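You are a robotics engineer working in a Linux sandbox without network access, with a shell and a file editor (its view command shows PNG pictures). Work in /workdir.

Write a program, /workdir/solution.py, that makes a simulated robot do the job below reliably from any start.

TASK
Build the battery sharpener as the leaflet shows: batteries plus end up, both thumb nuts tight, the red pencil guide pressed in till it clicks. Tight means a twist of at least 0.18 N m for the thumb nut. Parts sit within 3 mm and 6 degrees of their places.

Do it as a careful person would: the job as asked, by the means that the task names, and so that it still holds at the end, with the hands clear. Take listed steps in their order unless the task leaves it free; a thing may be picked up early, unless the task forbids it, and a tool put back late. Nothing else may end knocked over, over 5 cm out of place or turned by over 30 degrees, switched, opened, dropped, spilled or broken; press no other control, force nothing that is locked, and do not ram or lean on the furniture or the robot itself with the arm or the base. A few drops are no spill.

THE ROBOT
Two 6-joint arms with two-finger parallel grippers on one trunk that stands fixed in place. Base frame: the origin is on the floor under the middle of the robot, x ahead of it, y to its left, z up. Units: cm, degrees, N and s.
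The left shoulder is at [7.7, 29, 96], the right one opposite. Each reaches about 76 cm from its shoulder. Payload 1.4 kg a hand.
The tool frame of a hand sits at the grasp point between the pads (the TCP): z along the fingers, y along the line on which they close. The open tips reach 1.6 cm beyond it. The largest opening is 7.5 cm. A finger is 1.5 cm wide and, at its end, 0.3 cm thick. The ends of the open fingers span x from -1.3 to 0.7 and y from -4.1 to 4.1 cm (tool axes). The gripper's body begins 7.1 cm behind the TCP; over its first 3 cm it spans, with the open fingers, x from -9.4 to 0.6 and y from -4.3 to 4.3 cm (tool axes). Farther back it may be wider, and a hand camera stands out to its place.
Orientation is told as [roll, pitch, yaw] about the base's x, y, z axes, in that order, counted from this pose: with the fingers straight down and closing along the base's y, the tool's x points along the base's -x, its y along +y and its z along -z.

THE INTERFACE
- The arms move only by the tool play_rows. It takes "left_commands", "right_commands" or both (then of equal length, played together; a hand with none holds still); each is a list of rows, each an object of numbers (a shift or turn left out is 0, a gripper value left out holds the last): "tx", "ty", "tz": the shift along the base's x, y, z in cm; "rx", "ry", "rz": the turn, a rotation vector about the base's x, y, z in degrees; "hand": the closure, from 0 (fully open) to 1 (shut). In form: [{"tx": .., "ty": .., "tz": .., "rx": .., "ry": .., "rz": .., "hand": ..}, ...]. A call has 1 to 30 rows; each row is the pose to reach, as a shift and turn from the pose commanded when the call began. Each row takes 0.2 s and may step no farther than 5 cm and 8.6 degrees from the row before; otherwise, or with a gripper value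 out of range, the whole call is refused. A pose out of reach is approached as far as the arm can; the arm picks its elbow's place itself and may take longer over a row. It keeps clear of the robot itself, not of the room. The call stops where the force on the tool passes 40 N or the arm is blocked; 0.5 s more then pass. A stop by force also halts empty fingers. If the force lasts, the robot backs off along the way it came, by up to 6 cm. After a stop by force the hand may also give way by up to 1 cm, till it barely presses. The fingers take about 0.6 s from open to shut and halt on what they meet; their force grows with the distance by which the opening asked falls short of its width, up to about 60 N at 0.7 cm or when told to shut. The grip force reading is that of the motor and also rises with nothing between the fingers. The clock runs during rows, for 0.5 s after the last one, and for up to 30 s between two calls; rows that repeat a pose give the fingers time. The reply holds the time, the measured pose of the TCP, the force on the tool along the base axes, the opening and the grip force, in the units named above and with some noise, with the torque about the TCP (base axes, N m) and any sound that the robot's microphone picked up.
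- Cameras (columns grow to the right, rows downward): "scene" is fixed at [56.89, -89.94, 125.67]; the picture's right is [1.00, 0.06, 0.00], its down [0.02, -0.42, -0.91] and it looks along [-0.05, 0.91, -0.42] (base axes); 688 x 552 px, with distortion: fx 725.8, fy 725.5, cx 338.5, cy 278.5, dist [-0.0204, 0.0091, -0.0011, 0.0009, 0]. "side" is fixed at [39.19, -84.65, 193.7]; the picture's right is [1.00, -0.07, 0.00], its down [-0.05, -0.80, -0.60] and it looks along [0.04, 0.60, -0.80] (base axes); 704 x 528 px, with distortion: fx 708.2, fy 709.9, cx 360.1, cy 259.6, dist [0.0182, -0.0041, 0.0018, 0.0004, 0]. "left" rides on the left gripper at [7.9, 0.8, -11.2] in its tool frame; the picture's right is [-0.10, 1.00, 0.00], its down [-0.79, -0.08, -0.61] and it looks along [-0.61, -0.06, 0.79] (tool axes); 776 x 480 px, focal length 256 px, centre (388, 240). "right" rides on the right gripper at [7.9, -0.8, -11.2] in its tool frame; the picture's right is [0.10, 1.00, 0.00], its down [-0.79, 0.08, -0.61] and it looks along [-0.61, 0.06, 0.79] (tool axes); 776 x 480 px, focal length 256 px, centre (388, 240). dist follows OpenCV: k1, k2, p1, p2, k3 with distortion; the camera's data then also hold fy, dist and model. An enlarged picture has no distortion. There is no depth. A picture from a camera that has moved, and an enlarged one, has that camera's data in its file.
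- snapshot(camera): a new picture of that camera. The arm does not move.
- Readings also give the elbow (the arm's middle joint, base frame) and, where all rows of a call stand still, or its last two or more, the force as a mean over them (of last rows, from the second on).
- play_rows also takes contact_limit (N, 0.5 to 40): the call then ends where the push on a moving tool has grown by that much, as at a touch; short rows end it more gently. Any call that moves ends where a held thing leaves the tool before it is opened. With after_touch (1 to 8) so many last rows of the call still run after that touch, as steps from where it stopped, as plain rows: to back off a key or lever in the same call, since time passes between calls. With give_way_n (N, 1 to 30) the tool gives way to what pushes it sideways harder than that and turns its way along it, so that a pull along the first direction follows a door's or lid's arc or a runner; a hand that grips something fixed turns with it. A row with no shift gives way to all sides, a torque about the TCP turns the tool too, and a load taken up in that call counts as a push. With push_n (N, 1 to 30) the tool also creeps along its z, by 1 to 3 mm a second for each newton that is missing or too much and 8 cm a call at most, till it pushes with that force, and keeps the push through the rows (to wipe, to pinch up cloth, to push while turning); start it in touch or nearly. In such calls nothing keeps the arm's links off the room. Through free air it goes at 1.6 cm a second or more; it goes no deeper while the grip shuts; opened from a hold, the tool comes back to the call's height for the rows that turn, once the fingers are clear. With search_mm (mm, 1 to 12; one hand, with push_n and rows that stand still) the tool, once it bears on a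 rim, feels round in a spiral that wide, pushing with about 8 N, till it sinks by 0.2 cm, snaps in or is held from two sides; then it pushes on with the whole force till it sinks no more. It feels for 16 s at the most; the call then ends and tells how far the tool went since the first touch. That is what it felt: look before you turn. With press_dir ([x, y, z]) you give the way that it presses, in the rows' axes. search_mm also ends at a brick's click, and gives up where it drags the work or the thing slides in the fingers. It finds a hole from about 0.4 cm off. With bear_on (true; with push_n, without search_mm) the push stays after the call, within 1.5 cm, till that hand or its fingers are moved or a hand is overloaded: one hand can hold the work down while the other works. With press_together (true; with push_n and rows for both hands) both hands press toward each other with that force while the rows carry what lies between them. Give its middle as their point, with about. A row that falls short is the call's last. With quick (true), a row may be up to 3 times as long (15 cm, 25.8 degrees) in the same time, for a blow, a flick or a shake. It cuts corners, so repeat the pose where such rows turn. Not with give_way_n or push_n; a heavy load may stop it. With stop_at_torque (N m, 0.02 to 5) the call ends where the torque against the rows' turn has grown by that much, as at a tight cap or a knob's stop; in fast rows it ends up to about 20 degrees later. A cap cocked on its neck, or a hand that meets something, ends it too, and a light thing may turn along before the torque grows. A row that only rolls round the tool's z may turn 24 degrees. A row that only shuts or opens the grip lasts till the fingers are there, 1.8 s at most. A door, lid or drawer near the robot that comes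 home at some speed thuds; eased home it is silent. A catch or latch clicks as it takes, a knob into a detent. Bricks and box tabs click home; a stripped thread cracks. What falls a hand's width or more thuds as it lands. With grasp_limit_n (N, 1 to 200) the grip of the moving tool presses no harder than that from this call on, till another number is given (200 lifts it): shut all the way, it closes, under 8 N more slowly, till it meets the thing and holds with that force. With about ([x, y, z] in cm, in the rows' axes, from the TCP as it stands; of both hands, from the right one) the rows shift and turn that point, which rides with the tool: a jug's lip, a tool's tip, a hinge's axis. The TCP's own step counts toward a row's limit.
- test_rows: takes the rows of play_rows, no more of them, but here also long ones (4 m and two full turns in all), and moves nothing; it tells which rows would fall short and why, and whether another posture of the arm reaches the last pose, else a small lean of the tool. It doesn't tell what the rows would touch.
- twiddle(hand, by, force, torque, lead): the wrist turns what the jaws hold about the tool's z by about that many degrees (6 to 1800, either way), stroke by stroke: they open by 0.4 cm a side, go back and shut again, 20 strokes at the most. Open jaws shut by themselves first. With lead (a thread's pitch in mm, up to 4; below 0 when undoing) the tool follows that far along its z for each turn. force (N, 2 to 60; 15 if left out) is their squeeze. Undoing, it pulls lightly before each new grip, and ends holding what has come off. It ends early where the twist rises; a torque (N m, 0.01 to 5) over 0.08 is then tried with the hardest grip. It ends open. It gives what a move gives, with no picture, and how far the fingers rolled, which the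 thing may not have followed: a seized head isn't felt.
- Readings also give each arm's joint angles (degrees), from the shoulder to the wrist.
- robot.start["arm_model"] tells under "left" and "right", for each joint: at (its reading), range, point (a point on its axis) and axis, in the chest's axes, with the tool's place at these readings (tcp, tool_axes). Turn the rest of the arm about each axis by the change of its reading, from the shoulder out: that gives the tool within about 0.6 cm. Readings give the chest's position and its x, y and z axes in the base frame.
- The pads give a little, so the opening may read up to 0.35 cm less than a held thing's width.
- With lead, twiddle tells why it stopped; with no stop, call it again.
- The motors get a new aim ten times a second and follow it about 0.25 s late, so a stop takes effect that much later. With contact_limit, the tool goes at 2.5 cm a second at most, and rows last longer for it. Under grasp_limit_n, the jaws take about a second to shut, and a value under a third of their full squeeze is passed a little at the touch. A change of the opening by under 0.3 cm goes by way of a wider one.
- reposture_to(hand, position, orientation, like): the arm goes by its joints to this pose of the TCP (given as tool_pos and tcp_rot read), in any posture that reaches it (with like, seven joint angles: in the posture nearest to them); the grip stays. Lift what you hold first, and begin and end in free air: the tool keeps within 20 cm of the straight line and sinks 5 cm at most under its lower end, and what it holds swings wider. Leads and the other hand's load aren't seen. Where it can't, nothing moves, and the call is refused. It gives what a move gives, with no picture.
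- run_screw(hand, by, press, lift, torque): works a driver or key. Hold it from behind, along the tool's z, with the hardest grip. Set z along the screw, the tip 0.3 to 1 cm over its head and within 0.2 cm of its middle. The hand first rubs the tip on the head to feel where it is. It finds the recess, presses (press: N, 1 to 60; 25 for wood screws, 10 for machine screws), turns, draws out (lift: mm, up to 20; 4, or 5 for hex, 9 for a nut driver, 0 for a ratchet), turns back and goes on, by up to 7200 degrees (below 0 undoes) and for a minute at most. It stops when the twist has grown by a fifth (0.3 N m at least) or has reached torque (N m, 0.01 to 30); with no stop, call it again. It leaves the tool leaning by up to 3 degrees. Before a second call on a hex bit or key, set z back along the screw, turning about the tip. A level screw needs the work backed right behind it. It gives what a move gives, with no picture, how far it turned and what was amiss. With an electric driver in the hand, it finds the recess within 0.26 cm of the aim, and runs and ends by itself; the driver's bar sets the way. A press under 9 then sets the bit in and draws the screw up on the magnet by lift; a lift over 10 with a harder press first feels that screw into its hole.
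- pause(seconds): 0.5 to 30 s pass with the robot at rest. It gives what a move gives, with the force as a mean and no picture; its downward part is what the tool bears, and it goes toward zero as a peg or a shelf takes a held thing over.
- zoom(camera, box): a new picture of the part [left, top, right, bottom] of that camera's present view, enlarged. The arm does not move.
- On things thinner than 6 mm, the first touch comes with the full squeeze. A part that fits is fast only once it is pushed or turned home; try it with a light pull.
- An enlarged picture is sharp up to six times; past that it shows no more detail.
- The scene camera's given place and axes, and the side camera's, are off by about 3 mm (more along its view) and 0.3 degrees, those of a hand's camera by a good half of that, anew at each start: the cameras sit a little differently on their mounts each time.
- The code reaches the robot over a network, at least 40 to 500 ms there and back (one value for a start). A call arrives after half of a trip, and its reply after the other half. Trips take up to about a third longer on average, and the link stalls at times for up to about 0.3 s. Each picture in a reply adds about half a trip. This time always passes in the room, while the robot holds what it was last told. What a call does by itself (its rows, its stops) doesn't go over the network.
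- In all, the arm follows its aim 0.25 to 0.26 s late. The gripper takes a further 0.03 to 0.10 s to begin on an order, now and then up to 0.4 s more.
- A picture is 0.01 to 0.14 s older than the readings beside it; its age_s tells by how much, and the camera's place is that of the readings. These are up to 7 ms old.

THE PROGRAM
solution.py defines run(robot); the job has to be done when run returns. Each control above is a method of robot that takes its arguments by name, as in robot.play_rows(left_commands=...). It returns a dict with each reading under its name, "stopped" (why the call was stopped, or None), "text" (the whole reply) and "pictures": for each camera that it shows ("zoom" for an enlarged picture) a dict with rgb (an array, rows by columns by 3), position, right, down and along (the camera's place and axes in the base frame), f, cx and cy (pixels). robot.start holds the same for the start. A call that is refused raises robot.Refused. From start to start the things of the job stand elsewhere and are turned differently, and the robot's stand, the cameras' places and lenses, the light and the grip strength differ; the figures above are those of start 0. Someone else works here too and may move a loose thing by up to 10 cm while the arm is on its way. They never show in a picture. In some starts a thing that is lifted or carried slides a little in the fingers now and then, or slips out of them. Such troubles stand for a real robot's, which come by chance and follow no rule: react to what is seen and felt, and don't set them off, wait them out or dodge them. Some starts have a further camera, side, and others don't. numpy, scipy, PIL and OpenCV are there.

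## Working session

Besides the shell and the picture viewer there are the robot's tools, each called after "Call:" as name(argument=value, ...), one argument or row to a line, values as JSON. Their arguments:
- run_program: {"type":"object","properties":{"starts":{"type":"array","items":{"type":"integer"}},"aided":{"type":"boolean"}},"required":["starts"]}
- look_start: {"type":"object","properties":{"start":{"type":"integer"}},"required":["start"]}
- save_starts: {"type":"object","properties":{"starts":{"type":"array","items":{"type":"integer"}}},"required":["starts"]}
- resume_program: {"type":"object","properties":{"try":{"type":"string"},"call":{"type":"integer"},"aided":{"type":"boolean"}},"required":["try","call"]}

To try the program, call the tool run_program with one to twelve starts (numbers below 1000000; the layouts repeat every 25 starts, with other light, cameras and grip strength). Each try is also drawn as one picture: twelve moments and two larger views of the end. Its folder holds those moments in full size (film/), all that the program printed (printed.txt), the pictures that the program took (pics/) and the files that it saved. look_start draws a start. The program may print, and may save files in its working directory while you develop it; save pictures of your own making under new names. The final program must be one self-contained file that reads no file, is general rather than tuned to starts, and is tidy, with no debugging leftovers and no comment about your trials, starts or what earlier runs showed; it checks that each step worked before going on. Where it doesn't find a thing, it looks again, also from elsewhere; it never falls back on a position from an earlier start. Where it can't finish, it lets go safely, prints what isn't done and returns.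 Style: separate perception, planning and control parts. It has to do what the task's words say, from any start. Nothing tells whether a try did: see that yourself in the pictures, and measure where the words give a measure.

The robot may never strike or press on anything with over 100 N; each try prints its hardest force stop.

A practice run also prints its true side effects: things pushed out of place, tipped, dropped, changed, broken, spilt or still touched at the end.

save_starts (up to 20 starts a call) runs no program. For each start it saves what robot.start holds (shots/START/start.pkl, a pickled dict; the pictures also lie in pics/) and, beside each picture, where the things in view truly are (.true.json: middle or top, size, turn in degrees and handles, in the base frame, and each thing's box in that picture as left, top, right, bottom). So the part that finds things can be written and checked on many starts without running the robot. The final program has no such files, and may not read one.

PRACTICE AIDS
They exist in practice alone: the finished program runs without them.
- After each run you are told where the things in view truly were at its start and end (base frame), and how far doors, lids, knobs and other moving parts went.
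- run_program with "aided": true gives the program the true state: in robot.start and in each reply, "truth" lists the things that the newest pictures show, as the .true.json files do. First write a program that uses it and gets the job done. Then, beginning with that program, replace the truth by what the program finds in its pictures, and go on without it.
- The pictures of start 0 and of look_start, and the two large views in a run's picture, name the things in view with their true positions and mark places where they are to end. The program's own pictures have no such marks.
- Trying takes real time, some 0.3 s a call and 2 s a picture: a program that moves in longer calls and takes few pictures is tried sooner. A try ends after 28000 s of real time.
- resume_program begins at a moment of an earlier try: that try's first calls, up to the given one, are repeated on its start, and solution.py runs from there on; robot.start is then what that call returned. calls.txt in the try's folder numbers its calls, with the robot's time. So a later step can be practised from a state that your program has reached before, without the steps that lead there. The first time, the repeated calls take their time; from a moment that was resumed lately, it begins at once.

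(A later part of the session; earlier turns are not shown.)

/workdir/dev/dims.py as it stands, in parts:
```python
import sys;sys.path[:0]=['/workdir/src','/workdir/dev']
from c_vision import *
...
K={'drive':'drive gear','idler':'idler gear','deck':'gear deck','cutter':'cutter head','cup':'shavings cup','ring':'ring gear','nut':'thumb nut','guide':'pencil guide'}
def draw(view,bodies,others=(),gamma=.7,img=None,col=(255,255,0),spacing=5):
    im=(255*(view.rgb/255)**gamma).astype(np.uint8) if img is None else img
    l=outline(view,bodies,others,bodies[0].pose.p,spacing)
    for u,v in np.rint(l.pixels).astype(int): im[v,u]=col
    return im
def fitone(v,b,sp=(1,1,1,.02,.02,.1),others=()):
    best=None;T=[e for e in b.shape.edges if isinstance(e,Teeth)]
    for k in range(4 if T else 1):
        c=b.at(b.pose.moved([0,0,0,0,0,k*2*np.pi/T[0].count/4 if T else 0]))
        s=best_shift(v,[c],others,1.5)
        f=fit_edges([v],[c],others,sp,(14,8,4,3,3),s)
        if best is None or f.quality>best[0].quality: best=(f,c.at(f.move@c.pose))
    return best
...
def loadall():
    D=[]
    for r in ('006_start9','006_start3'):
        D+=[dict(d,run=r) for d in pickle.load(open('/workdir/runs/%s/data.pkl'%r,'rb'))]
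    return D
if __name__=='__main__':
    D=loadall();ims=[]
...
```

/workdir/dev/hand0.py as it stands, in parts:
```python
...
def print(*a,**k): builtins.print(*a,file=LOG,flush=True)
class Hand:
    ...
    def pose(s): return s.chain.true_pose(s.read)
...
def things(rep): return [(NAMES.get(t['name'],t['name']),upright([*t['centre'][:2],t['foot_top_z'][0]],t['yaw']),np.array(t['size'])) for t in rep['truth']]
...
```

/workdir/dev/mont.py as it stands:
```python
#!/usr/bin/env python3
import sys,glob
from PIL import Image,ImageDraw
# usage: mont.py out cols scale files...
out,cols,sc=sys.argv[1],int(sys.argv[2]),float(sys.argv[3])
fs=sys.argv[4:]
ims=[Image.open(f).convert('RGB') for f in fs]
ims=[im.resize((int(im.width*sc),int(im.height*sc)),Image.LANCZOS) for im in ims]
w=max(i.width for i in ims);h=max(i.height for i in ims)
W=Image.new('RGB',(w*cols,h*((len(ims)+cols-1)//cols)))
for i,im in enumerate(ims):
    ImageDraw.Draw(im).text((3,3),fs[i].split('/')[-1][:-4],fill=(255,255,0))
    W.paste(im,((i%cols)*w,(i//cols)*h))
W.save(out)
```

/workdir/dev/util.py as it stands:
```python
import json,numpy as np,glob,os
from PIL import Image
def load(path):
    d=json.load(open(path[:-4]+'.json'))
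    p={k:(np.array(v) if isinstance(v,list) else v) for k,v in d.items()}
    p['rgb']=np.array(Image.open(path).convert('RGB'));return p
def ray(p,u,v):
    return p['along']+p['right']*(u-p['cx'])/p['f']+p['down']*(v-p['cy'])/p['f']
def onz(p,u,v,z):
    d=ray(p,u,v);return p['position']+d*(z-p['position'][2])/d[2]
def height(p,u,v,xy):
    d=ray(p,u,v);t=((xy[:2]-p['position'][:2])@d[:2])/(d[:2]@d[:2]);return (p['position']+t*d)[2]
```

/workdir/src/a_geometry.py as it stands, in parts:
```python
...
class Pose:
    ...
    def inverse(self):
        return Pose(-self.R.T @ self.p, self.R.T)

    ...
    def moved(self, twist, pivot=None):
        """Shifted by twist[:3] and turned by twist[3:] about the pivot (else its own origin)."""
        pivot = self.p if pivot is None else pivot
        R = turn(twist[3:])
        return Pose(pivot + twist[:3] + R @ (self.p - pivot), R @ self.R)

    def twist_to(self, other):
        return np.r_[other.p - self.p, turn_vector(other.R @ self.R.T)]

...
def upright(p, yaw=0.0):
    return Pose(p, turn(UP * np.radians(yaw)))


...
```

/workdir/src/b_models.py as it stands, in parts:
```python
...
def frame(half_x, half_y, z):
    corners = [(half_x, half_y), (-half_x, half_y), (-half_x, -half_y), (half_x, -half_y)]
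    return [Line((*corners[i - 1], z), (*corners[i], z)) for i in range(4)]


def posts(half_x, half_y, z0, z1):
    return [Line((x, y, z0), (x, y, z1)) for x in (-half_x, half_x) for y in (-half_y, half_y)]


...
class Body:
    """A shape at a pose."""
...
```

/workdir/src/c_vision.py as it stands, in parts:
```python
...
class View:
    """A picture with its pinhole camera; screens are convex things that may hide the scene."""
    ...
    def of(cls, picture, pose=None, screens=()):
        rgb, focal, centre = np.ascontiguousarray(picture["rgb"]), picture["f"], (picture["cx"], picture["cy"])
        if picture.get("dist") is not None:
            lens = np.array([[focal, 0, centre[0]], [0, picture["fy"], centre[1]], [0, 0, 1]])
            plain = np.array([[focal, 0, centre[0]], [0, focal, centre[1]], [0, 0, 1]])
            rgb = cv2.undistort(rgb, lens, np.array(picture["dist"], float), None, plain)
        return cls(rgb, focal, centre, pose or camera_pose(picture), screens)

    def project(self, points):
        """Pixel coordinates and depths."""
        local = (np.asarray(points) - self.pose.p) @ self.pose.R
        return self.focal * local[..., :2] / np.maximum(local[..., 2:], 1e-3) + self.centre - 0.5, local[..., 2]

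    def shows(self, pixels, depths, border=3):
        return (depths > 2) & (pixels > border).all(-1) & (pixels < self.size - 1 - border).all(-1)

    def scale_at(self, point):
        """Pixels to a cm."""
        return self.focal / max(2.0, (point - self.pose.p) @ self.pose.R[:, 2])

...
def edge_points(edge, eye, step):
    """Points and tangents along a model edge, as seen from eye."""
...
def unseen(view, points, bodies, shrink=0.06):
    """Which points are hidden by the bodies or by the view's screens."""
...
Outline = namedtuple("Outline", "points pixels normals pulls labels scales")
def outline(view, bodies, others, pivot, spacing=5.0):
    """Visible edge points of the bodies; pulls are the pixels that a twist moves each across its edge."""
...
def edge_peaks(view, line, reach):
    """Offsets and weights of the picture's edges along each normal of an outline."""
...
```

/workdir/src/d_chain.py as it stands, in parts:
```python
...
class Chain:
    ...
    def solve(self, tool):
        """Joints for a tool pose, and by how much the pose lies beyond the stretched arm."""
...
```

View /workdir/start0/pics/000_scene.png

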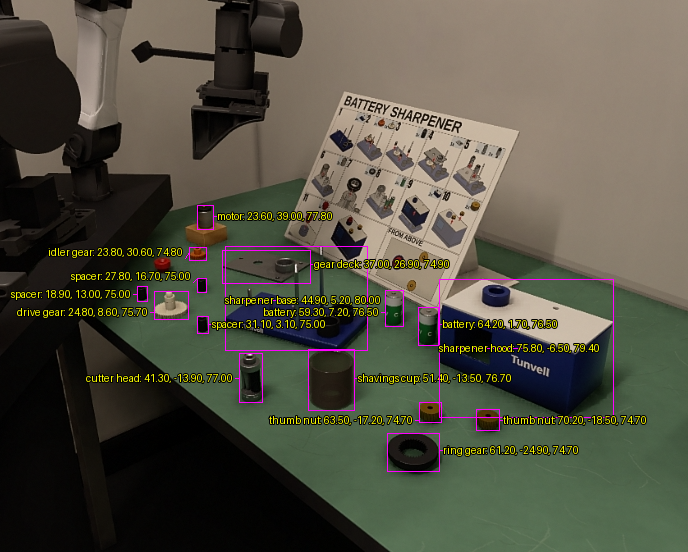

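```bash
cd /workdir; ls runs/002_start0/pics runs/004_start9/pics | head -80; cat shots/3/pics/000_scene.true.json | head -c 2500; nproc; free -m
```

```text
runs/002_start0/pics:
000_left.json
000_left.png
000_right.json
000_right.png
000_scene.json
000_scene.png
000_side.json
000_side.png
001_zoom.json
001_zoom.png
002_zoom.json
002_zoom.png
003_zoom.json
003_zoom.png
004_zoom.json
004_zoom.png
005_zoom.json
005_zoom.png
006_zoom.json
006_zoom.png
007_zoom.json
007_zoom.png
008_zoom.json
008_zoom.png
009_zoom.json
009_zoom.png
010_zoom.json
010_zoom.png
011_zoom.json
011_zoom.png
012_zoom.json
012_zoom.png
013_zoom.json
013_zoom.png
014_zoom.json
014_zoom.png

runs/004_start9/pics:
000_left.json
000_left.png
000_right.json
000_right.png
000_scene.json
000_scene.png
000_side.json
000_side.png
003_scene.json
003_scene.png
004_right.json
004_right.png
006_scene.json
006_scene.png
007_right.json
007_right.png
009_scene.json
009_scene.png
010_right.json
010_right.png
012_scene.json
012_scene.png
013_right.json
013_right.png
015_scene.json
015_scene.png
016_right.json
016_right.png
020_left.json
020_left.png
022_left.json
022_left.png
024_left.json
024_left.png
027_left.json
027_left.png
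034_left.json
034_left.png
{"time_s": 0.0, "things": [{"name": "sharpener base", "centre": [51.5, -9.6, 80.0], "size": [19.0, 10.0, 12.1], "yaw": -76.0, "tilt": 0, "foot_top_z": [74.0, 86.1], "box": [300, 211, 435, 316]}, {"name": "drive gear", "centre": [39.7, 5.0, 75.7], "size": [4.9, 4.9, 3.5], "yaw": -84.0, "tilt": 0, "foot_top_z": [74.0, 77.5], "box": [238, 250, 270, 278]}, {"name": "idler gear", "centre": [29.5, 6.3, 74.8], "size": [2.7, 2.7, 1.7], "yaw": -66.0, "tilt": 0, "foot_top_z": [74.0, 75.7], "box": [183, 271, 202, 287]}, {"name": "spacer", "centre": [46.0, 6.5, 75.0], "size": [1.4, 1.4, 2.0], "yaw": -82.0, "tilt": 0, "foot_top_z": [74.0, 76.0], "box": [280, 246, 289, 260]}, {"name": "spacer", "centre": [48.5, 18.3, 75.0], "size": [1.4, 1.4, 2.0], "yaw": -74.0, "tilt": 0, "foot_top_z": [74.0, 76.0], "box": [263, 222, 270, 235]}, {"name": "spacer", "centre": [35.0, 23.2, 75.0], "size": [1.4, 1.4, 2.0], "yaw": -91.0, "tilt": 0, "foot_top_z": [74.0, 76.0], "box": [182, 228, 191, 241]}, {"name": "gear deck", "centre": [61.3, 19.5, 74.9], "size": [12.8, 8.8, 1.9], "yaw": -73.0, "tilt": 0, "foot_top_z": [74.0, 75.9], "box": [283, 208, 363, 233]}, {"name": "motor", "centre": [48.3, 31.7, 77.8], "size": [2.8, 2.8, 6.4], "yaw": -106.0, "tilt": 0, "foot_top_z": [74.6, 81.0], "box": [226, 177, 242, 201]}, {"name": "cutter head", "centre": [30.4, -19.5, 77.0], "size": [2.6, 2.6, 6.0], "yaw": -62.0, "tilt": 0, "foot_top_z": [74.0, 80.0], "box": [261, 313, 283, 362]}, {"name": "shavings cup", "centre": [32.7, -34.0, 76.7], "size": [5.6, 5.6, 5.4], "yaw": -69.0, "tilt": 0, "foot_top_z": [74.0, 79.4], "box": [323, 356, 375, 426]}, {"name": "ring gear", "centre": [33.6, -45.9, 74.7], "size": [5.6, 5.6, 1.4], "yaw": -79.0, "tilt": 0, "foot_top_z": [74.0, 75.4], "box": [393,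 440, 449, 485]}, {"name": "battery", "centre": [57.2, -24.4, 76.5], "size": [2.6, 2.6, 5.0], "yaw": -121.0, "tilt": 0, "foot_top_z": [74.0, 79.0], "box": [448, 283, 463, 321]}, {"name": "battery", "centre": [45.0, -23.7, 76.5], "size": [2.6, 2.6, 5.0], "yaw": -123.0, "tilt": 0, "foot_top_z": [74.0, 79.0], "box": [374, 304, 395, 345]}, {"name": "sharpener hood", "centre": [57.3, -38.8, 79.4], "size": [19.0, 10.0, 10.9], "yaw": -74.0, "tilt": 0, "foot_top_z": [74.0, 84.9], "box": [449, 265, 639, 414]}, {"name": "thumb nut", "centre": [44.4, -34.9, 74.7], "size": [2.6, 2.6, 1.5], "yaw": -78.0, "tilt": 0, "foot_top_z": [74.0, 75.5], "box": [424, 366, 446, 386]}, {"name": "thumb nut", "centre": [44.4, -45.3, 74.7], "size"2
               total        used        free      shared  buff/cache   available
Mem:            3991         282        3753          13         159        3709
Swap:              0           0           0
```

```bash
cd /workdir; python3 dev/mont.py /tmp/a.png 4 0.55 runs/002_start0/pics/00[1-9]_zoom.png runs/002_start0/pics/01[0-4]_zoom.png
```

```text
(no output)
```

View /tmp/a.png

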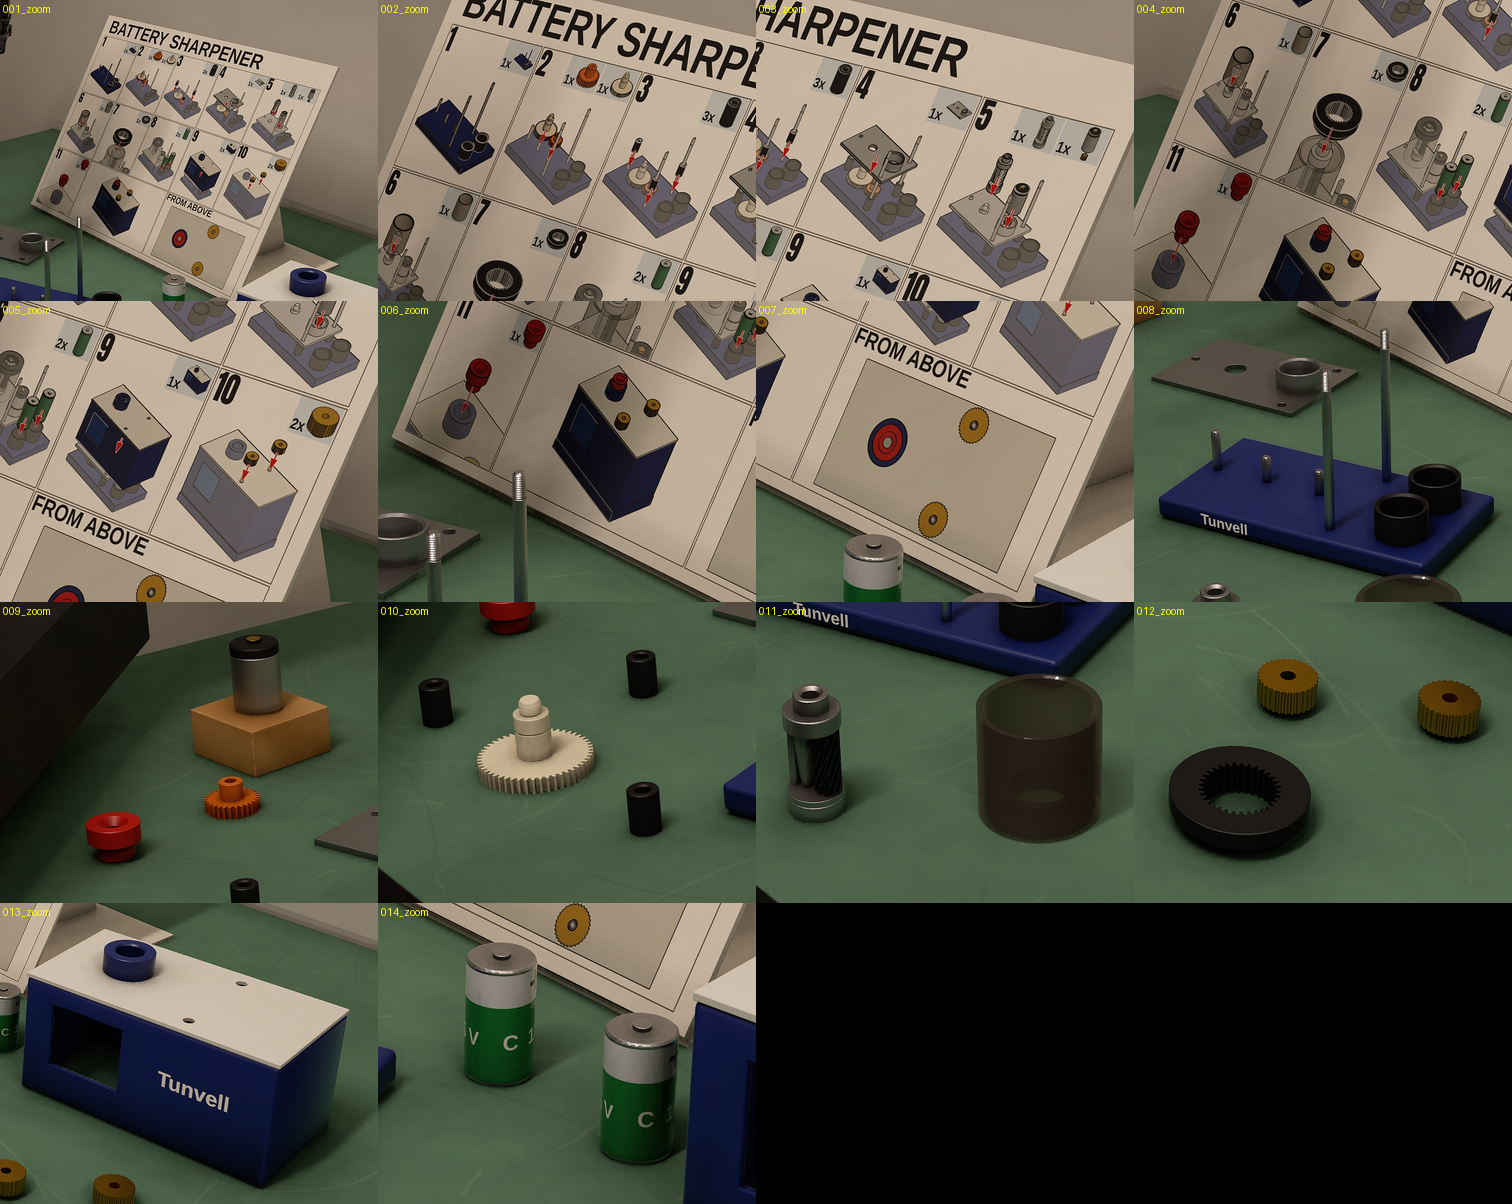

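```bash
cd /workdir; export OMP_NUM_THREADS=1; time python3 dev/dims.py spacer deck motor
```

```text
spacer q 0.77 shift [-0.004 -0.08  -0.056] lean 0.50
spacer q 0.73 shift [ 0.074 -0.02  -0.021] lean 0.63
spacer q 0.76 shift [0.111 0.089 0.006] lean 0.25
spacer q 0.81 shift [-0.041 -0.027  0.015] lean 0.21
spacer q 0.76 shift [-0.046  0.08  -0.069] lean 0.56
spacer q 0.79 shift [ 0.031 -0.052  0.009] lean 0.48
   Rim(0.7, 0.04, 0, 0)                                         n 268 hit 0.93 d [ 0.001 -0.003] rms 0.38
   Rim(0.7, 1.95, 0, 0)                                         n 432 hit 0.98 d [-0.    -0.001] rms 0.27
   Rim(0.66, 2, 0, 0)                                           n 432 hit 0.94 d [ 0.003 -0.004] rms 0.49
   Rim(0.43, 2, 0, 0)                                           n 418 hit 0.94 d [-0.012 -0.003] rms 0.34
   Rim(0.33, 1.9, 0, 0)                                         n 348 hit 1.00 d [0.008 0.014] rms 0.23
   Flanks(0.7, 0.05, 1.95, 0, 0)                                n 480 hit 0.99 d [-0.004  0.   ] rms 0.37
deck q 0.58 shift [-0.117 -0.002  0.353] lean 1.80
deck q 0.57 shift [-0.067 -0.108  0.391] lean 1.37
deck q 0.63 shift [-0.391 -0.166  0.344] lean 1.24
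deck q 0.71 shift [-0.179 -0.158  0.236] lean 1.12
deck q 0.69 shift [-0.261 -0.019  0.244] lean 1.04
deck q 0.73 shift [-0.31  -0.102  0.194] lean 0.74
   Line((6.4, -4.4, 0.3), (6.4, 4.4, 0.3))                      n 189 hit 0.47 d [-0.033 -0.028] rms 0.91
   Line((6.4, 4.4, 0.3), (-6.4, 4.4, 0.3))                      n 240 hit 1.00 d [-0.002  0.017] rms 0.45
   Line((-6.4, 4.4, 0.3), (-6.4, -4.4, 0.3))                    n 230 hit 1.00 d [ 0.011 -0.106] rms 0.43
   Line((-6.4, -4.4, 0.3), (6.4, -4.4, 0.3))                    n 228 hit 0.98 d [-0.014  0.022] rms 0.34
   Line((-6.4, 4.4, 0), (-6.4, -4.4, 0))                        n 228 hit 0.99 d [0.016 0.08 ] rms 0.34
   Line((-6.4, -4.4, 0), (6.4, -4.4, 0))                        n 225 hit 0.98 d [-0.014 -0.008] rms 0.36
   Rim(0.9, 0.3, -1.8999999999999995, 0)                        n 368 hit 0.96 d [-0.047  0.002  0.016  0.008] rms 0.50
   Rim(0.37, 0.3, -5.7, 0.0)                                    n 150 hit 0.85 d [-0.015  0.004  0.05  -0.007] rms 0.58
   Rim(0.37, 0.3, 4.9, 3.6)                                     n 119 hit 0.90 d [-0.024  0.009  0.002  0.017] rms 0.47
   Rim(0.37, 0.3, 4.9, -3.6)                                    n 150 hit 0.85 d [-0.026 -0.008 -0.056  0.034] rms 0.48
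   Rim(1.75, 0.3, 3.9000000000000004, 0)                        n 237 hit 0.98 d [-0.016  0.006  0.008  0.009] rms 1.05
   Rim(1.73, 1.78, 3.9000000000000004, 0)                       n 432 hit 0.98 d [-0.013 -0.006  0.023 -0.031] rms 0.56
   Rim(1.45, 1.7, 3.9000000000000004, 0)                        n 432 hit 1.00 d [-0.026 -0.013  0.015 -0.019] rms 0.47
   Flanks(1.75, 0.3, 1.7, 3.9000000000000004, 0)                n 180 hit 0.96 d [-0.028  0.     0.014 -0.004] rms 0.66
motor q 0.63 shift [ 0.367  0.163 -0.352] lean 0.25
motor q 0.62 shift [ 0.364  0.106 -0.219] lean 1.58
motor q 0.59 shift [ 0.322  0.003 -0.271] lean 0.88
motor q 0.63 shift [ 0.18   0.029 -0.248] lean 1.07
motor q 0.64 shift [ 0.169 -0.028 -0.34 ] lean 0.23
motor q 0.63 shift [ 0.172  0.064 -0.293] lean 1.32
   Flanks(1.4, 2.3, 6.2, 0, 0)                                  n 480 hit 1.00 d [ 0.017 -0.   ] rms 0.59
   Rim(1.4, 2.1, 0, 0)                                          n 239 hit 0.90 d [0.003 0.037] rms 0.74
   Rim(1.4, 5.7, 0, 0)                                          n 239 hit 0.99 d [-0.001 -0.018] rms 0.74
   Rim(1.37, 6.27, 0, 0)                                        n 432 hit 0.96 d [-0.004 -0.002] rms 0.77
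   Rim(0.4, 6.4, 0, 0)                                          n 264 hit 0.64 d [ 0.01  -0.015] rms 0.75
real	0m14.035s
user	0m5.387s
sys	0m4.964s
```

View /tmp/a.png

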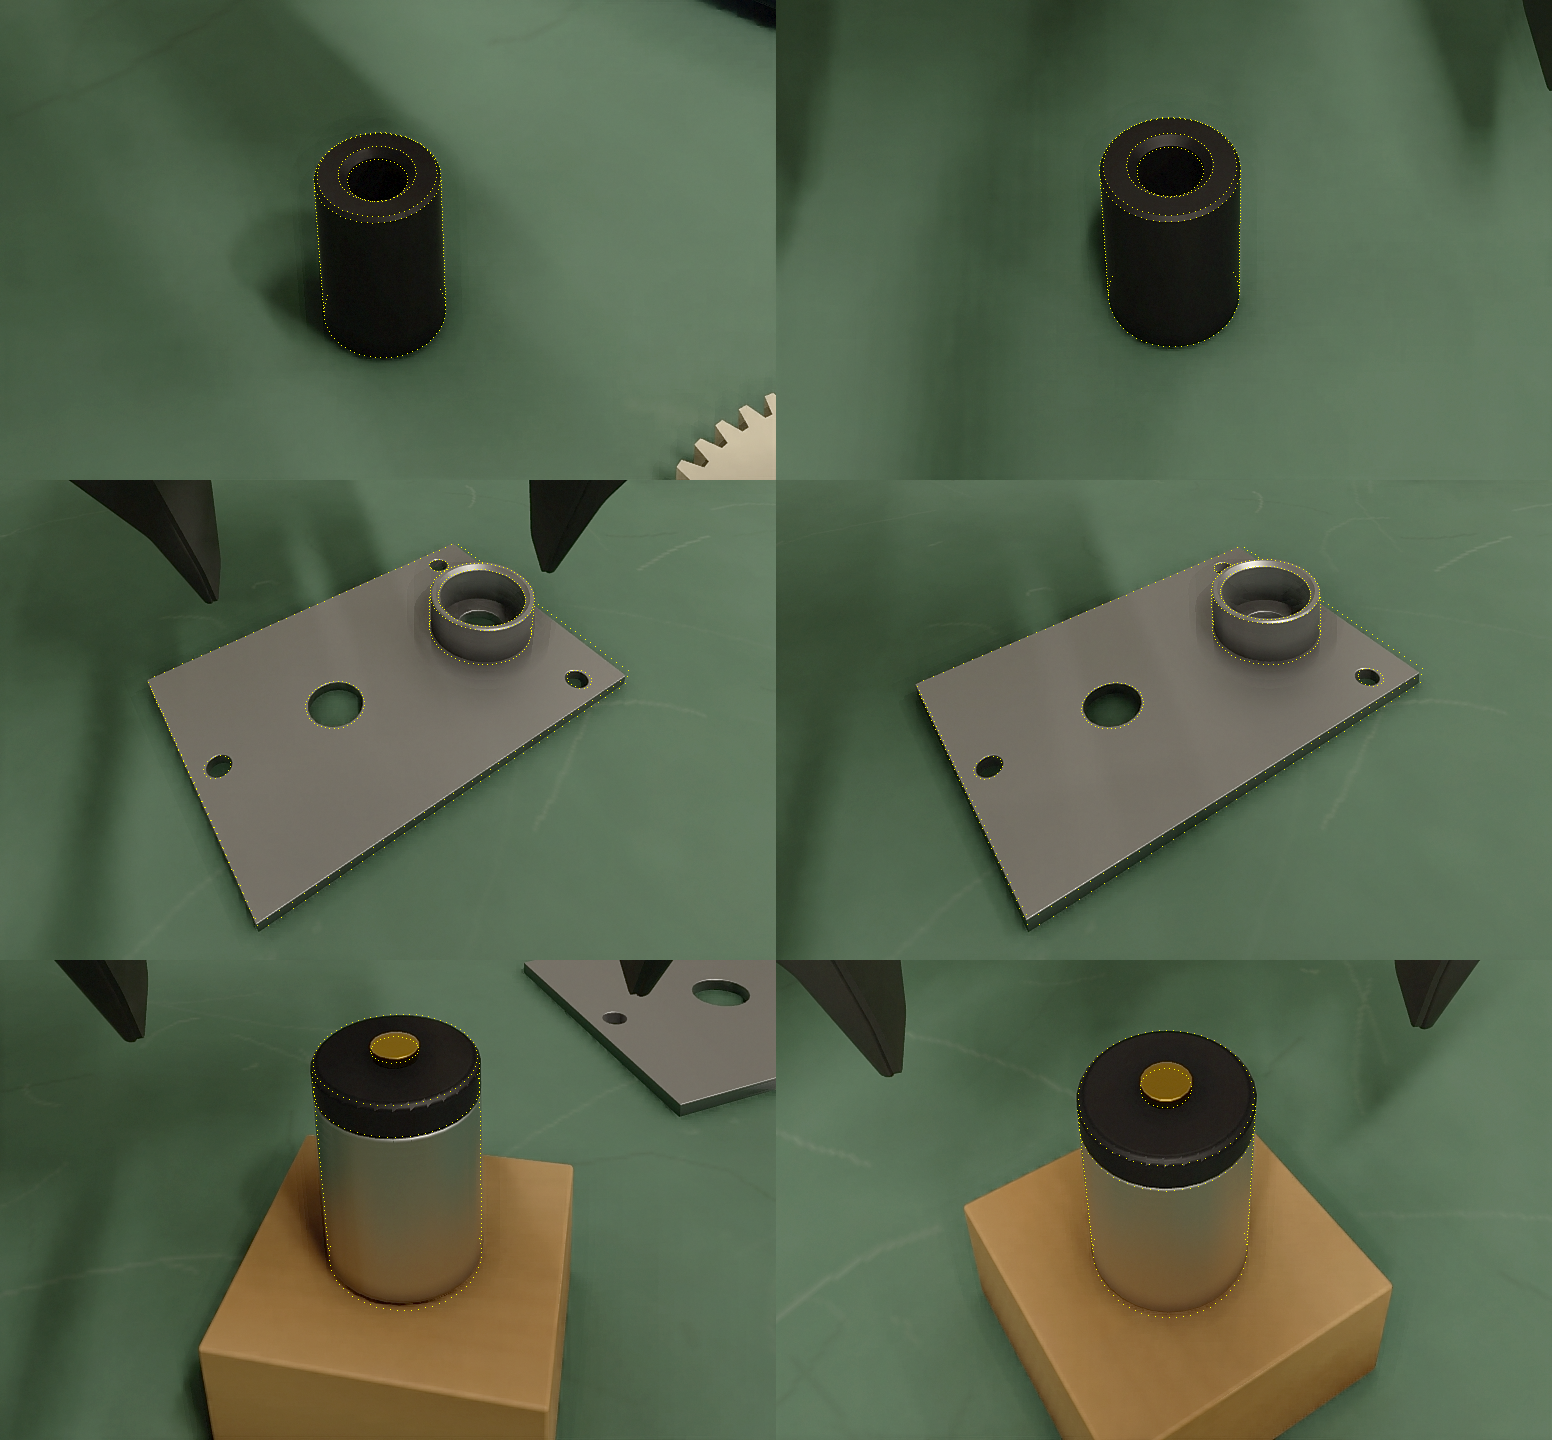

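```bash
cd /workdir; cat > dev/bundle.py <<'EOF'
import sys;sys.path[:0]=['/workdir/src','/workdir/dev']
from dims import *
import util,json,glob
def rect(x0,x1,y,z):
    c=[(x1,y),(x0,y),(x0,-y),(x1,-y)];return [Line((*c[i-1],z),(*c[i],z)) for i in range(4)]
M={
'drive':(dict(root=2.46,tip=2.68,h=.6,r=.8,g=1.85,t=2.7,r2=.5,t2=3.3,a=.6,b=.3),lambda root,tip,h,r,g,t,r2,t2,a,b:[Teeth(N[0],root,tip,a,b,h),Rim(r,h),Rim(r,g),Rim(r-.02,t-.02),Flanks(r,h,t-.1),Flanks(r2,t,t2),Rim(r2,t)]),
'idler':(dict(root=1.28,tip=1.5,h=.6,r=.65,t=1.7,bore=.33,a=.6,b=.3),lambda root,tip,h,r,t,bore,a,b:[Teeth(28,root,tip,a,b,h),Rim(r,h),Rim(r-.02,t-.02),Rim(bore,t),Flanks(r,h,t-.1)]),
'deck':(dict(x0=-6.4,x1=6.3,y=4.4,h=.3,hx=-1.9,hr=.86,px=-5.7,pr=.35,rx=4.9,ry=3.6,cx=3.9,cr=1.73,ct=1.8,ci=1.43,cz=1.7),lambda x0,x1,y,h,hx,hr,px,pr,rx,ry,cx,cr,ct,ci,cz:[*rect(x0,x1,y,h),*rect(x0,x1,y,0),Rim(hr,h,hx),Rim(pr,h,px),Rim(pr,h,rx,ry),Rim(pr,h,rx,-ry),Rim(cr,h,cx),Rim(cr-.02,ct-.02,cx),Rim(ci,cz,cx),Flanks(cr,h,ct-.1,cx)]),
'motor':(dict(r=1.4,z0=2.1,z1=5.7,z2=6.25,r3=.4,z3=6.4,r2=1.37),lambda r,z0,z1,z2,r3,z3,r2:[Flanks(r,2.3,6.1),Rim(r,z0),Rim(r,z1),Rim(r2,z2),Rim(r3,z3)]),
'cutter':(dict(r=1.28,z1=1,z2=4.4,z3=5.2,r2=.8,t=6,b1=.58,b2=.45,z4=5.87),lambda r,z1,z2,z3,r2,t,b1,b2,z4:[Rim(r,.03),Rim(r-.02,z1-.02),Flanks(r,.05,z1-.05),Rim(r,z2+.02),Rim(r-.02,z3-.02),Flanks(r,z2+.05,z3-.05),Rim(r2,z3),Rim(r2-.02,t-.02),Rim(b1,t),Rim(b2,z4),Flanks(r2,z3+.05,t-.05)]),
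'cup':(dict(r=2.8,t=5.4,ri=2.52),lambda r,t,ri:[Rim(r,.03),Rim(r-.02,t-.02),Rim(ri,t-.02),Flanks(r,.05,t-.05)]),
'ring':(dict(r=2.8,z=.62,t=1.4,r0=2.45),lambda r,z,t,r0:[Rim(r,z),Rim(r-.02,t-.02),Flanks(r,z+.03,t-.05),Rim(r0,.03)]),
'battery':(dict(r=1.31,z0=.15,z1=3.35,z2=4.65,r3=1.24,z3=4.8,r4=.35,t=5),lambda r,z0,z1,z2,r3,z3,r4,t:[Rim(r,z0),Rim(r,z1),Rim(r,z2),Rim(r3,z3),Rim(r4,t),Rim(r4,z3),Flanks(r,.2,4.6)]),
'nut':(dict(root=1.22,tip=1.3,t=1.5,z=.3,bore=.34,a=.65,b=.4),lambda root,tip,t,z,bore,a,b:[Teeth(30,root,tip,a,b,t),Teeth(30,root,tip,a,b,z),Rim(bore,t),Flanks(tip,z+.05,t-.05)]),
'hood':(dict(x=9.5,y=5,t=9.4,z=9.2,pr=.4,rx=2.2,ry=3.6,cx=-4.6,cr=1.85,ct=10.9,x2=9.5,y2=5,ci=1.05,cz=10.8),lambda x,y,t,z,pr,rx,ry,cx,cr,ct,x2,y2,ci,cz:[*frame(x,y,t),*frame(x,y,z),*frame(x2,y2,0),*posts(x2-.03,y2-.03,.2,9),Rim(pr,t,rx,ry),Rim(pr,t,rx,-ry),Rim(cr,t,cx),Rim(cr-.02,ct-.02,cx),Rim(ci,cz,cx),Flanks(cr,t,ct-.1,cx)]),
'base':(dict(x=9.45,y=4.95,h=1.45,x2=9.5,y2=5,h2=.3,p1=-8.4,p2=-4.6,p3=-.7,rx=2.2,ry=3.6,pr=.3,th=10.7,wx=6.4,wy=2.15,wr=1.66,wt=3.5,wi=1.4,wz=1.5,rr=.3,wi2=3.4),lambda x,y,h,x2,y2,h2,p1,p2,p3,rx,ry,pr,th,wx,wy,wr,wt,wi,wz,rr,wi2:[*frame(x,y,h),*frame(x2,y2,h2),Flanks(pr,1.7,4,p1),Flanks(pr,1.7,3,p2),Flanks(pr,1.7,2.9,p3),*[e for s in(1,-1) for e in(Flanks(rr,1.7,10.7,rx,s*ry),Rim(rr,th,rx,s*ry),Rim(wr,wz,wx,s*wy),Rim(wr-.03,wt-.02,wx,s*wy),Rim(wi,wi2,wx,s*wy),Flanks(wr,1.5,3.4,wx,s*wy))]]),
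'guide':(dict(r0=1,z1=1,r=1.4,t=1.9,b=.8),lambda r0,z1,r,t,b:[Rim(r0,.05),Flanks(r0,.1,z1-.05),Rim(r,z1+.02),Rim(r-.02,t-.02),Rim(b,t),Flanks(r,z1+.05,t-.05)]),
}
N=[52]
def scene_items(name):
    T=json.load(open('/workdir/shots/0/pics/000_scene.true.json'))['things'];out=[]
    from hand0 import things
    TH=things(dict(truth=T))+[('guide',upright([GUIDE0[0],GUIDE0[1],74]),None)]
    for f in sorted(glob.glob('/workdir/runs/002_start0/pics/*_zoom.png'))[7:]:
        v=View.of(util.load(f))
        for n,P,s in TH:
            if n==name and v.shows(*v.project(P.p+UP),border=50): out.append((v,P,'scene'))
    return out
GUIDE0=(18.3,24.5)
def allpts(edges,pose,view,step):
    eye=pose.inverse()(view.pose.p);L=[edge_points(e,eye,step) for e in edges]
    return np.vstack([a for a,b in L]),np.vstack([b for a,b in L]),np.concatenate([np.full(len(a),i) for i,(a,b) in enumerate(L)])
def bundle(name,items,fix=()):
    kind=K.get(name,name);p0,fn=M[name];p=dict(p0);keys=[k for k in p if k not in fix]
    SHAPES[kind]=SHAPES[kind]._replace(edges=fn(**p))
    poses=[];Q=[]
    for v,T,w in items:
        f,b=fitone(v,Body(kind,T),(.4,.4,.4,.007,.007,.1));poses.append(b.pose);Q.append(f.quality)
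    n=len(keys)
    for it,reach in enumerate((6,5,4,3,3,3)):
        H=np.zeros((n+6*len(items),)*2);g=np.zeros(len(H));st_={}
        H[:n,:n]+=np.eye(n)/.15**2;g[:n]+=np.array([p0[k]-p[k] for k in keys])/.15**2
        for j,(v,T,w) in enumerate(items):
            P=poses[j];step=3/v.scale_at(P.p);L,D,lab=allpts(fn(**p),P,v,step);W=P(L);px,z=v.project(W)
            keep=v.shows(px,z)&~unseen(v,W,[Body(kind,P)],.08)
            al=v.project(W+.01*D@P.R.T)[0]-px;nr=np.c_[-al[:,1],al[:,0]];nr/=np.linalg.norm(nr,axis=1,keepdims=True)
            J=np.zeros((len(L),len(H)))
            for i,k in enumerate(keys):
                L2=allpts(fn(**{**p,k:p[k]+1e-5}),P,v,step)[0]
                if len(L2)==len(L): J[:,i]=((v.project(P(L2))[0]-px)*nr).sum(1)/1e-5
            for i in range(6): J[:,n+6*j+i]=((v.project(P.moved(np.eye(6)[i]*1e-5)(L))[0]-px)*nr).sum(1)/1e-5
            off,s=edge_peaks(v,Outline(W[keep],px[keep],nr[keep],0,0,0),reach)
            wv=s*np.exp(-.5*(off/(.5*reach))**2);k=wv.argmax(1);o=off[np.arange(len(k)),k];ww=wv.max(1)**2*.15
            J=J[keep];H+=J.T@(J*ww[:,None]);g+=J.T@(ww*o)
            sp=np.r_[[.15 if w=='hand' else .4]*3,.005,.005,1];sl=slice(n+6*j,n+6*j+6);H[sl,sl]+=np.diag(sp**-2);g[sl]+=P.twist_to(T)*sp**-2*[1,1,1,1,1,0]
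            for l in np.unique(lab[keep]): st_.setdefault(l,[]).append(np.c_[o,wv.max(1)][lab[keep]==l])
        x=np.linalg.solve(H,g)
        for i,k in enumerate(keys): p[k]+=x[i]
        poses=[P.moved(x[n+6*j:n+6*j+6]) for j,P in enumerate(poses)]
    sd=np.sqrt(np.diag(np.linalg.inv(H)))
    print(name,'q',np.round(Q,2),'\n  ',' '.join('%s=%.3f(%.3f)'%(k,p[k],sd[i]) for i,k in enumerate(keys)))
    print('   dz',np.round([P.p[2]-T.p[2] for P,(v,T,w) in zip(poses,items)],2),'hits',' '.join('%.2f'%np.mean(np.vstack(st_[l])[:,1]>.3) for l in sorted(st_)))
    SHAPES[kind]=SHAPES[kind]._replace(edges=fn(**p))
    return [(v,Body(kind,P)) for P,(v,T,w) in zip(poses,items)]
def crop(v,b,W=520,Hh=400):
    im=draw(v,[b],spacing=4);l=outline(v,[b],[],b.pose.p);lo,hi=l.pixels.min(0),l.pixels.max(0);c=(lo+hi)/2;s=max((hi-lo)/[W,Hh])*1.15
    im=Image.fromarray(im).crop(tuple(np.r_[c-s*np.array([W,Hh])/2,c+s*np.array([W,Hh])/2].astype(int))).resize((W,Hh),Image.LANCZOS)
    return np.array(im)[::-1,::-1] if v.size[0]==776 else np.array(im)
if __name__=='__main__':
    D=loadall();rows=[]
    for name in sys.argv[1:]:
        if name.startswith('N'): N[0]=int(name[1:]);continue
        items=[(View.of(d['pic'],d['cam']),d['T'],'hand') for d in D if d['name']==name and 'test' not in d and not(name=='idler' and d['run'][-1]=='9')]+scene_items(name)
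        R=bundle(name,items);rows.append(np.hstack([crop(*R[i%len(R)]) for i in (0,-3,-1)]))
    Image.fromarray(np.vstack(rows)).save('/tmp/a.png')
EOF
export OMP_NUM_THREADS=1 MALLOC_TRIM_THRESHOLD_=1000000000 MALLOC_MMAP_THRESHOLD_=1000000000; time python3 dev/bundle.py N50 drive N52 drive N48 drive N51 drive; python3 dev/bundle.py idler deck motor nut
```

```text
drive q [0.69 0.71 0.69 0.74 0.72 0.72 0.59] 
   root=2.487(0.081) tip=2.623(0.011) h=0.532(0.064) r=0.804(0.004) g=1.798(0.061) t=2.599(0.060) r2=0.504(0.005) t2=3.300(0.150) a=0.612(0.140) b=0.313(0.138)
   dz [-0.03 -0.14 -0.05  0.04 -0.04 -0.    0.01] hits 0.87 0.87 0.79 0.76 0.85 0.76
drive q [0.44 0.51 0.45 0.5  0.53 0.5  0.67] 
   root=2.410(0.103) tip=2.619(0.011) h=0.556(0.062) r=0.808(0.003) g=1.845(0.060) t=2.646(0.059) r2=0.495(0.004) t2=3.300(0.150) a=0.569(0.134) b=0.266(0.130)
   dz [-0.03 -0.05 -0.08  0.05  0.03 -0.01 -0.12] hits 0.55 0.87 0.81 0.83 0.87 0.77 0.84
drive q [0.43 0.51 0.43 0.47 0.5  0.5  0.56] 
   root=2.418(0.103) tip=2.621(0.011) h=0.571(0.063) r=0.809(0.003) g=1.814(0.061) t=2.653(0.059) r2=0.494(0.004) t2=3.300(0.150) a=0.574(0.134) b=0.272(0.131)
   dz [-0.01 -0.09 -0.08  0.08  0.01 -0.01 -0.13] hits 0.46 0.87 0.77 0.87 0.85 0.77 0.83
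drive q [0.51 0.61 0.52 0.56 0.63 0.55 0.61] 
   root=2.502(0.083) tip=2.644(0.011) h=0.591(0.062) r=0.817(0.003) g=1.883(0.060) t=2.655(0.059) r2=0.501(0.004) t2=3.300(0.150) a=0.619(0.139) b=0.320(0.138)
   dz [ 0.02 -0.1  -0.01  0.07 -0.    0.01 -0.14] hits 0.61 0.87 0.83 0.90 0.85 0.77 0.84
idler q [0.76 0.56 0.63 0.55] 
   root=1.330(0.094) tip=1.505(0.009) h=0.599(0.080) r=0.650(0.004) t=1.613(0.077) bore=0.328(0.003) a=0.626(0.137) b=0.330(0.133)
   dz [-0.   -0.05 -0.01 -0.12] hits 0.91 0.80 0.72 1.00 0.96
deck q [0.67 0.67 0.67 0.77 0.77 0.77 0.76] 
   x0=-6.448(0.044) x1=6.358(0.048) y=4.402(0.012) h=0.351(0.009) hx=-1.838(0.044) hr=0.847(0.005) px=-5.638(0.045) pr=0.347(0.004) rx=4.961(0.047) ry=3.596(0.012) cx=4.068(0.046) cr=1.739(0.006) ct=1.813(0.012) ci=1.430(0.007) cz=1.711(0.012)
   dz [ 0.05  0.09  0.02 -0.02 -0.04 -0.04 -0.08] hits 0.88 1.00 1.00 1.00 0.80 0.76 1.00 1.00 1.00 0.87 1.00 0.85 0.97 0.99 0.85
motor q [0.65 0.67 0.61 0.64 0.65 0.69 0.56] 
   r=1.394(0.005) z0=2.248(0.058) z1=5.634(0.054) z2=6.139(0.053) r3=0.403(0.003) z3=6.403(0.052) r2=1.370(0.006)
   dz [-0.02  0.04  0.04  0.03 -0.06 -0.02 -0.24] hits 0.97 0.90 0.94 0.92 1.00
nut q [0.73 0.68 0.69 0.73 0.67 0.69 0.46 0.46] 
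   root=1.227(0.042) tip=1.291(0.005) t=1.422(0.063) z=0.326(0.065) bore=0.335(0.002) a=0.651(0.147) b=0.354(0.142)
   dz [ 0.04  0.27  0.16 -0.33 -0.14 -0.06  0.01  0.05] hits 0.92 0.66 1.00 0.91
real	0m25.247s
user	0m19.656s
sys	0m3.584s
```

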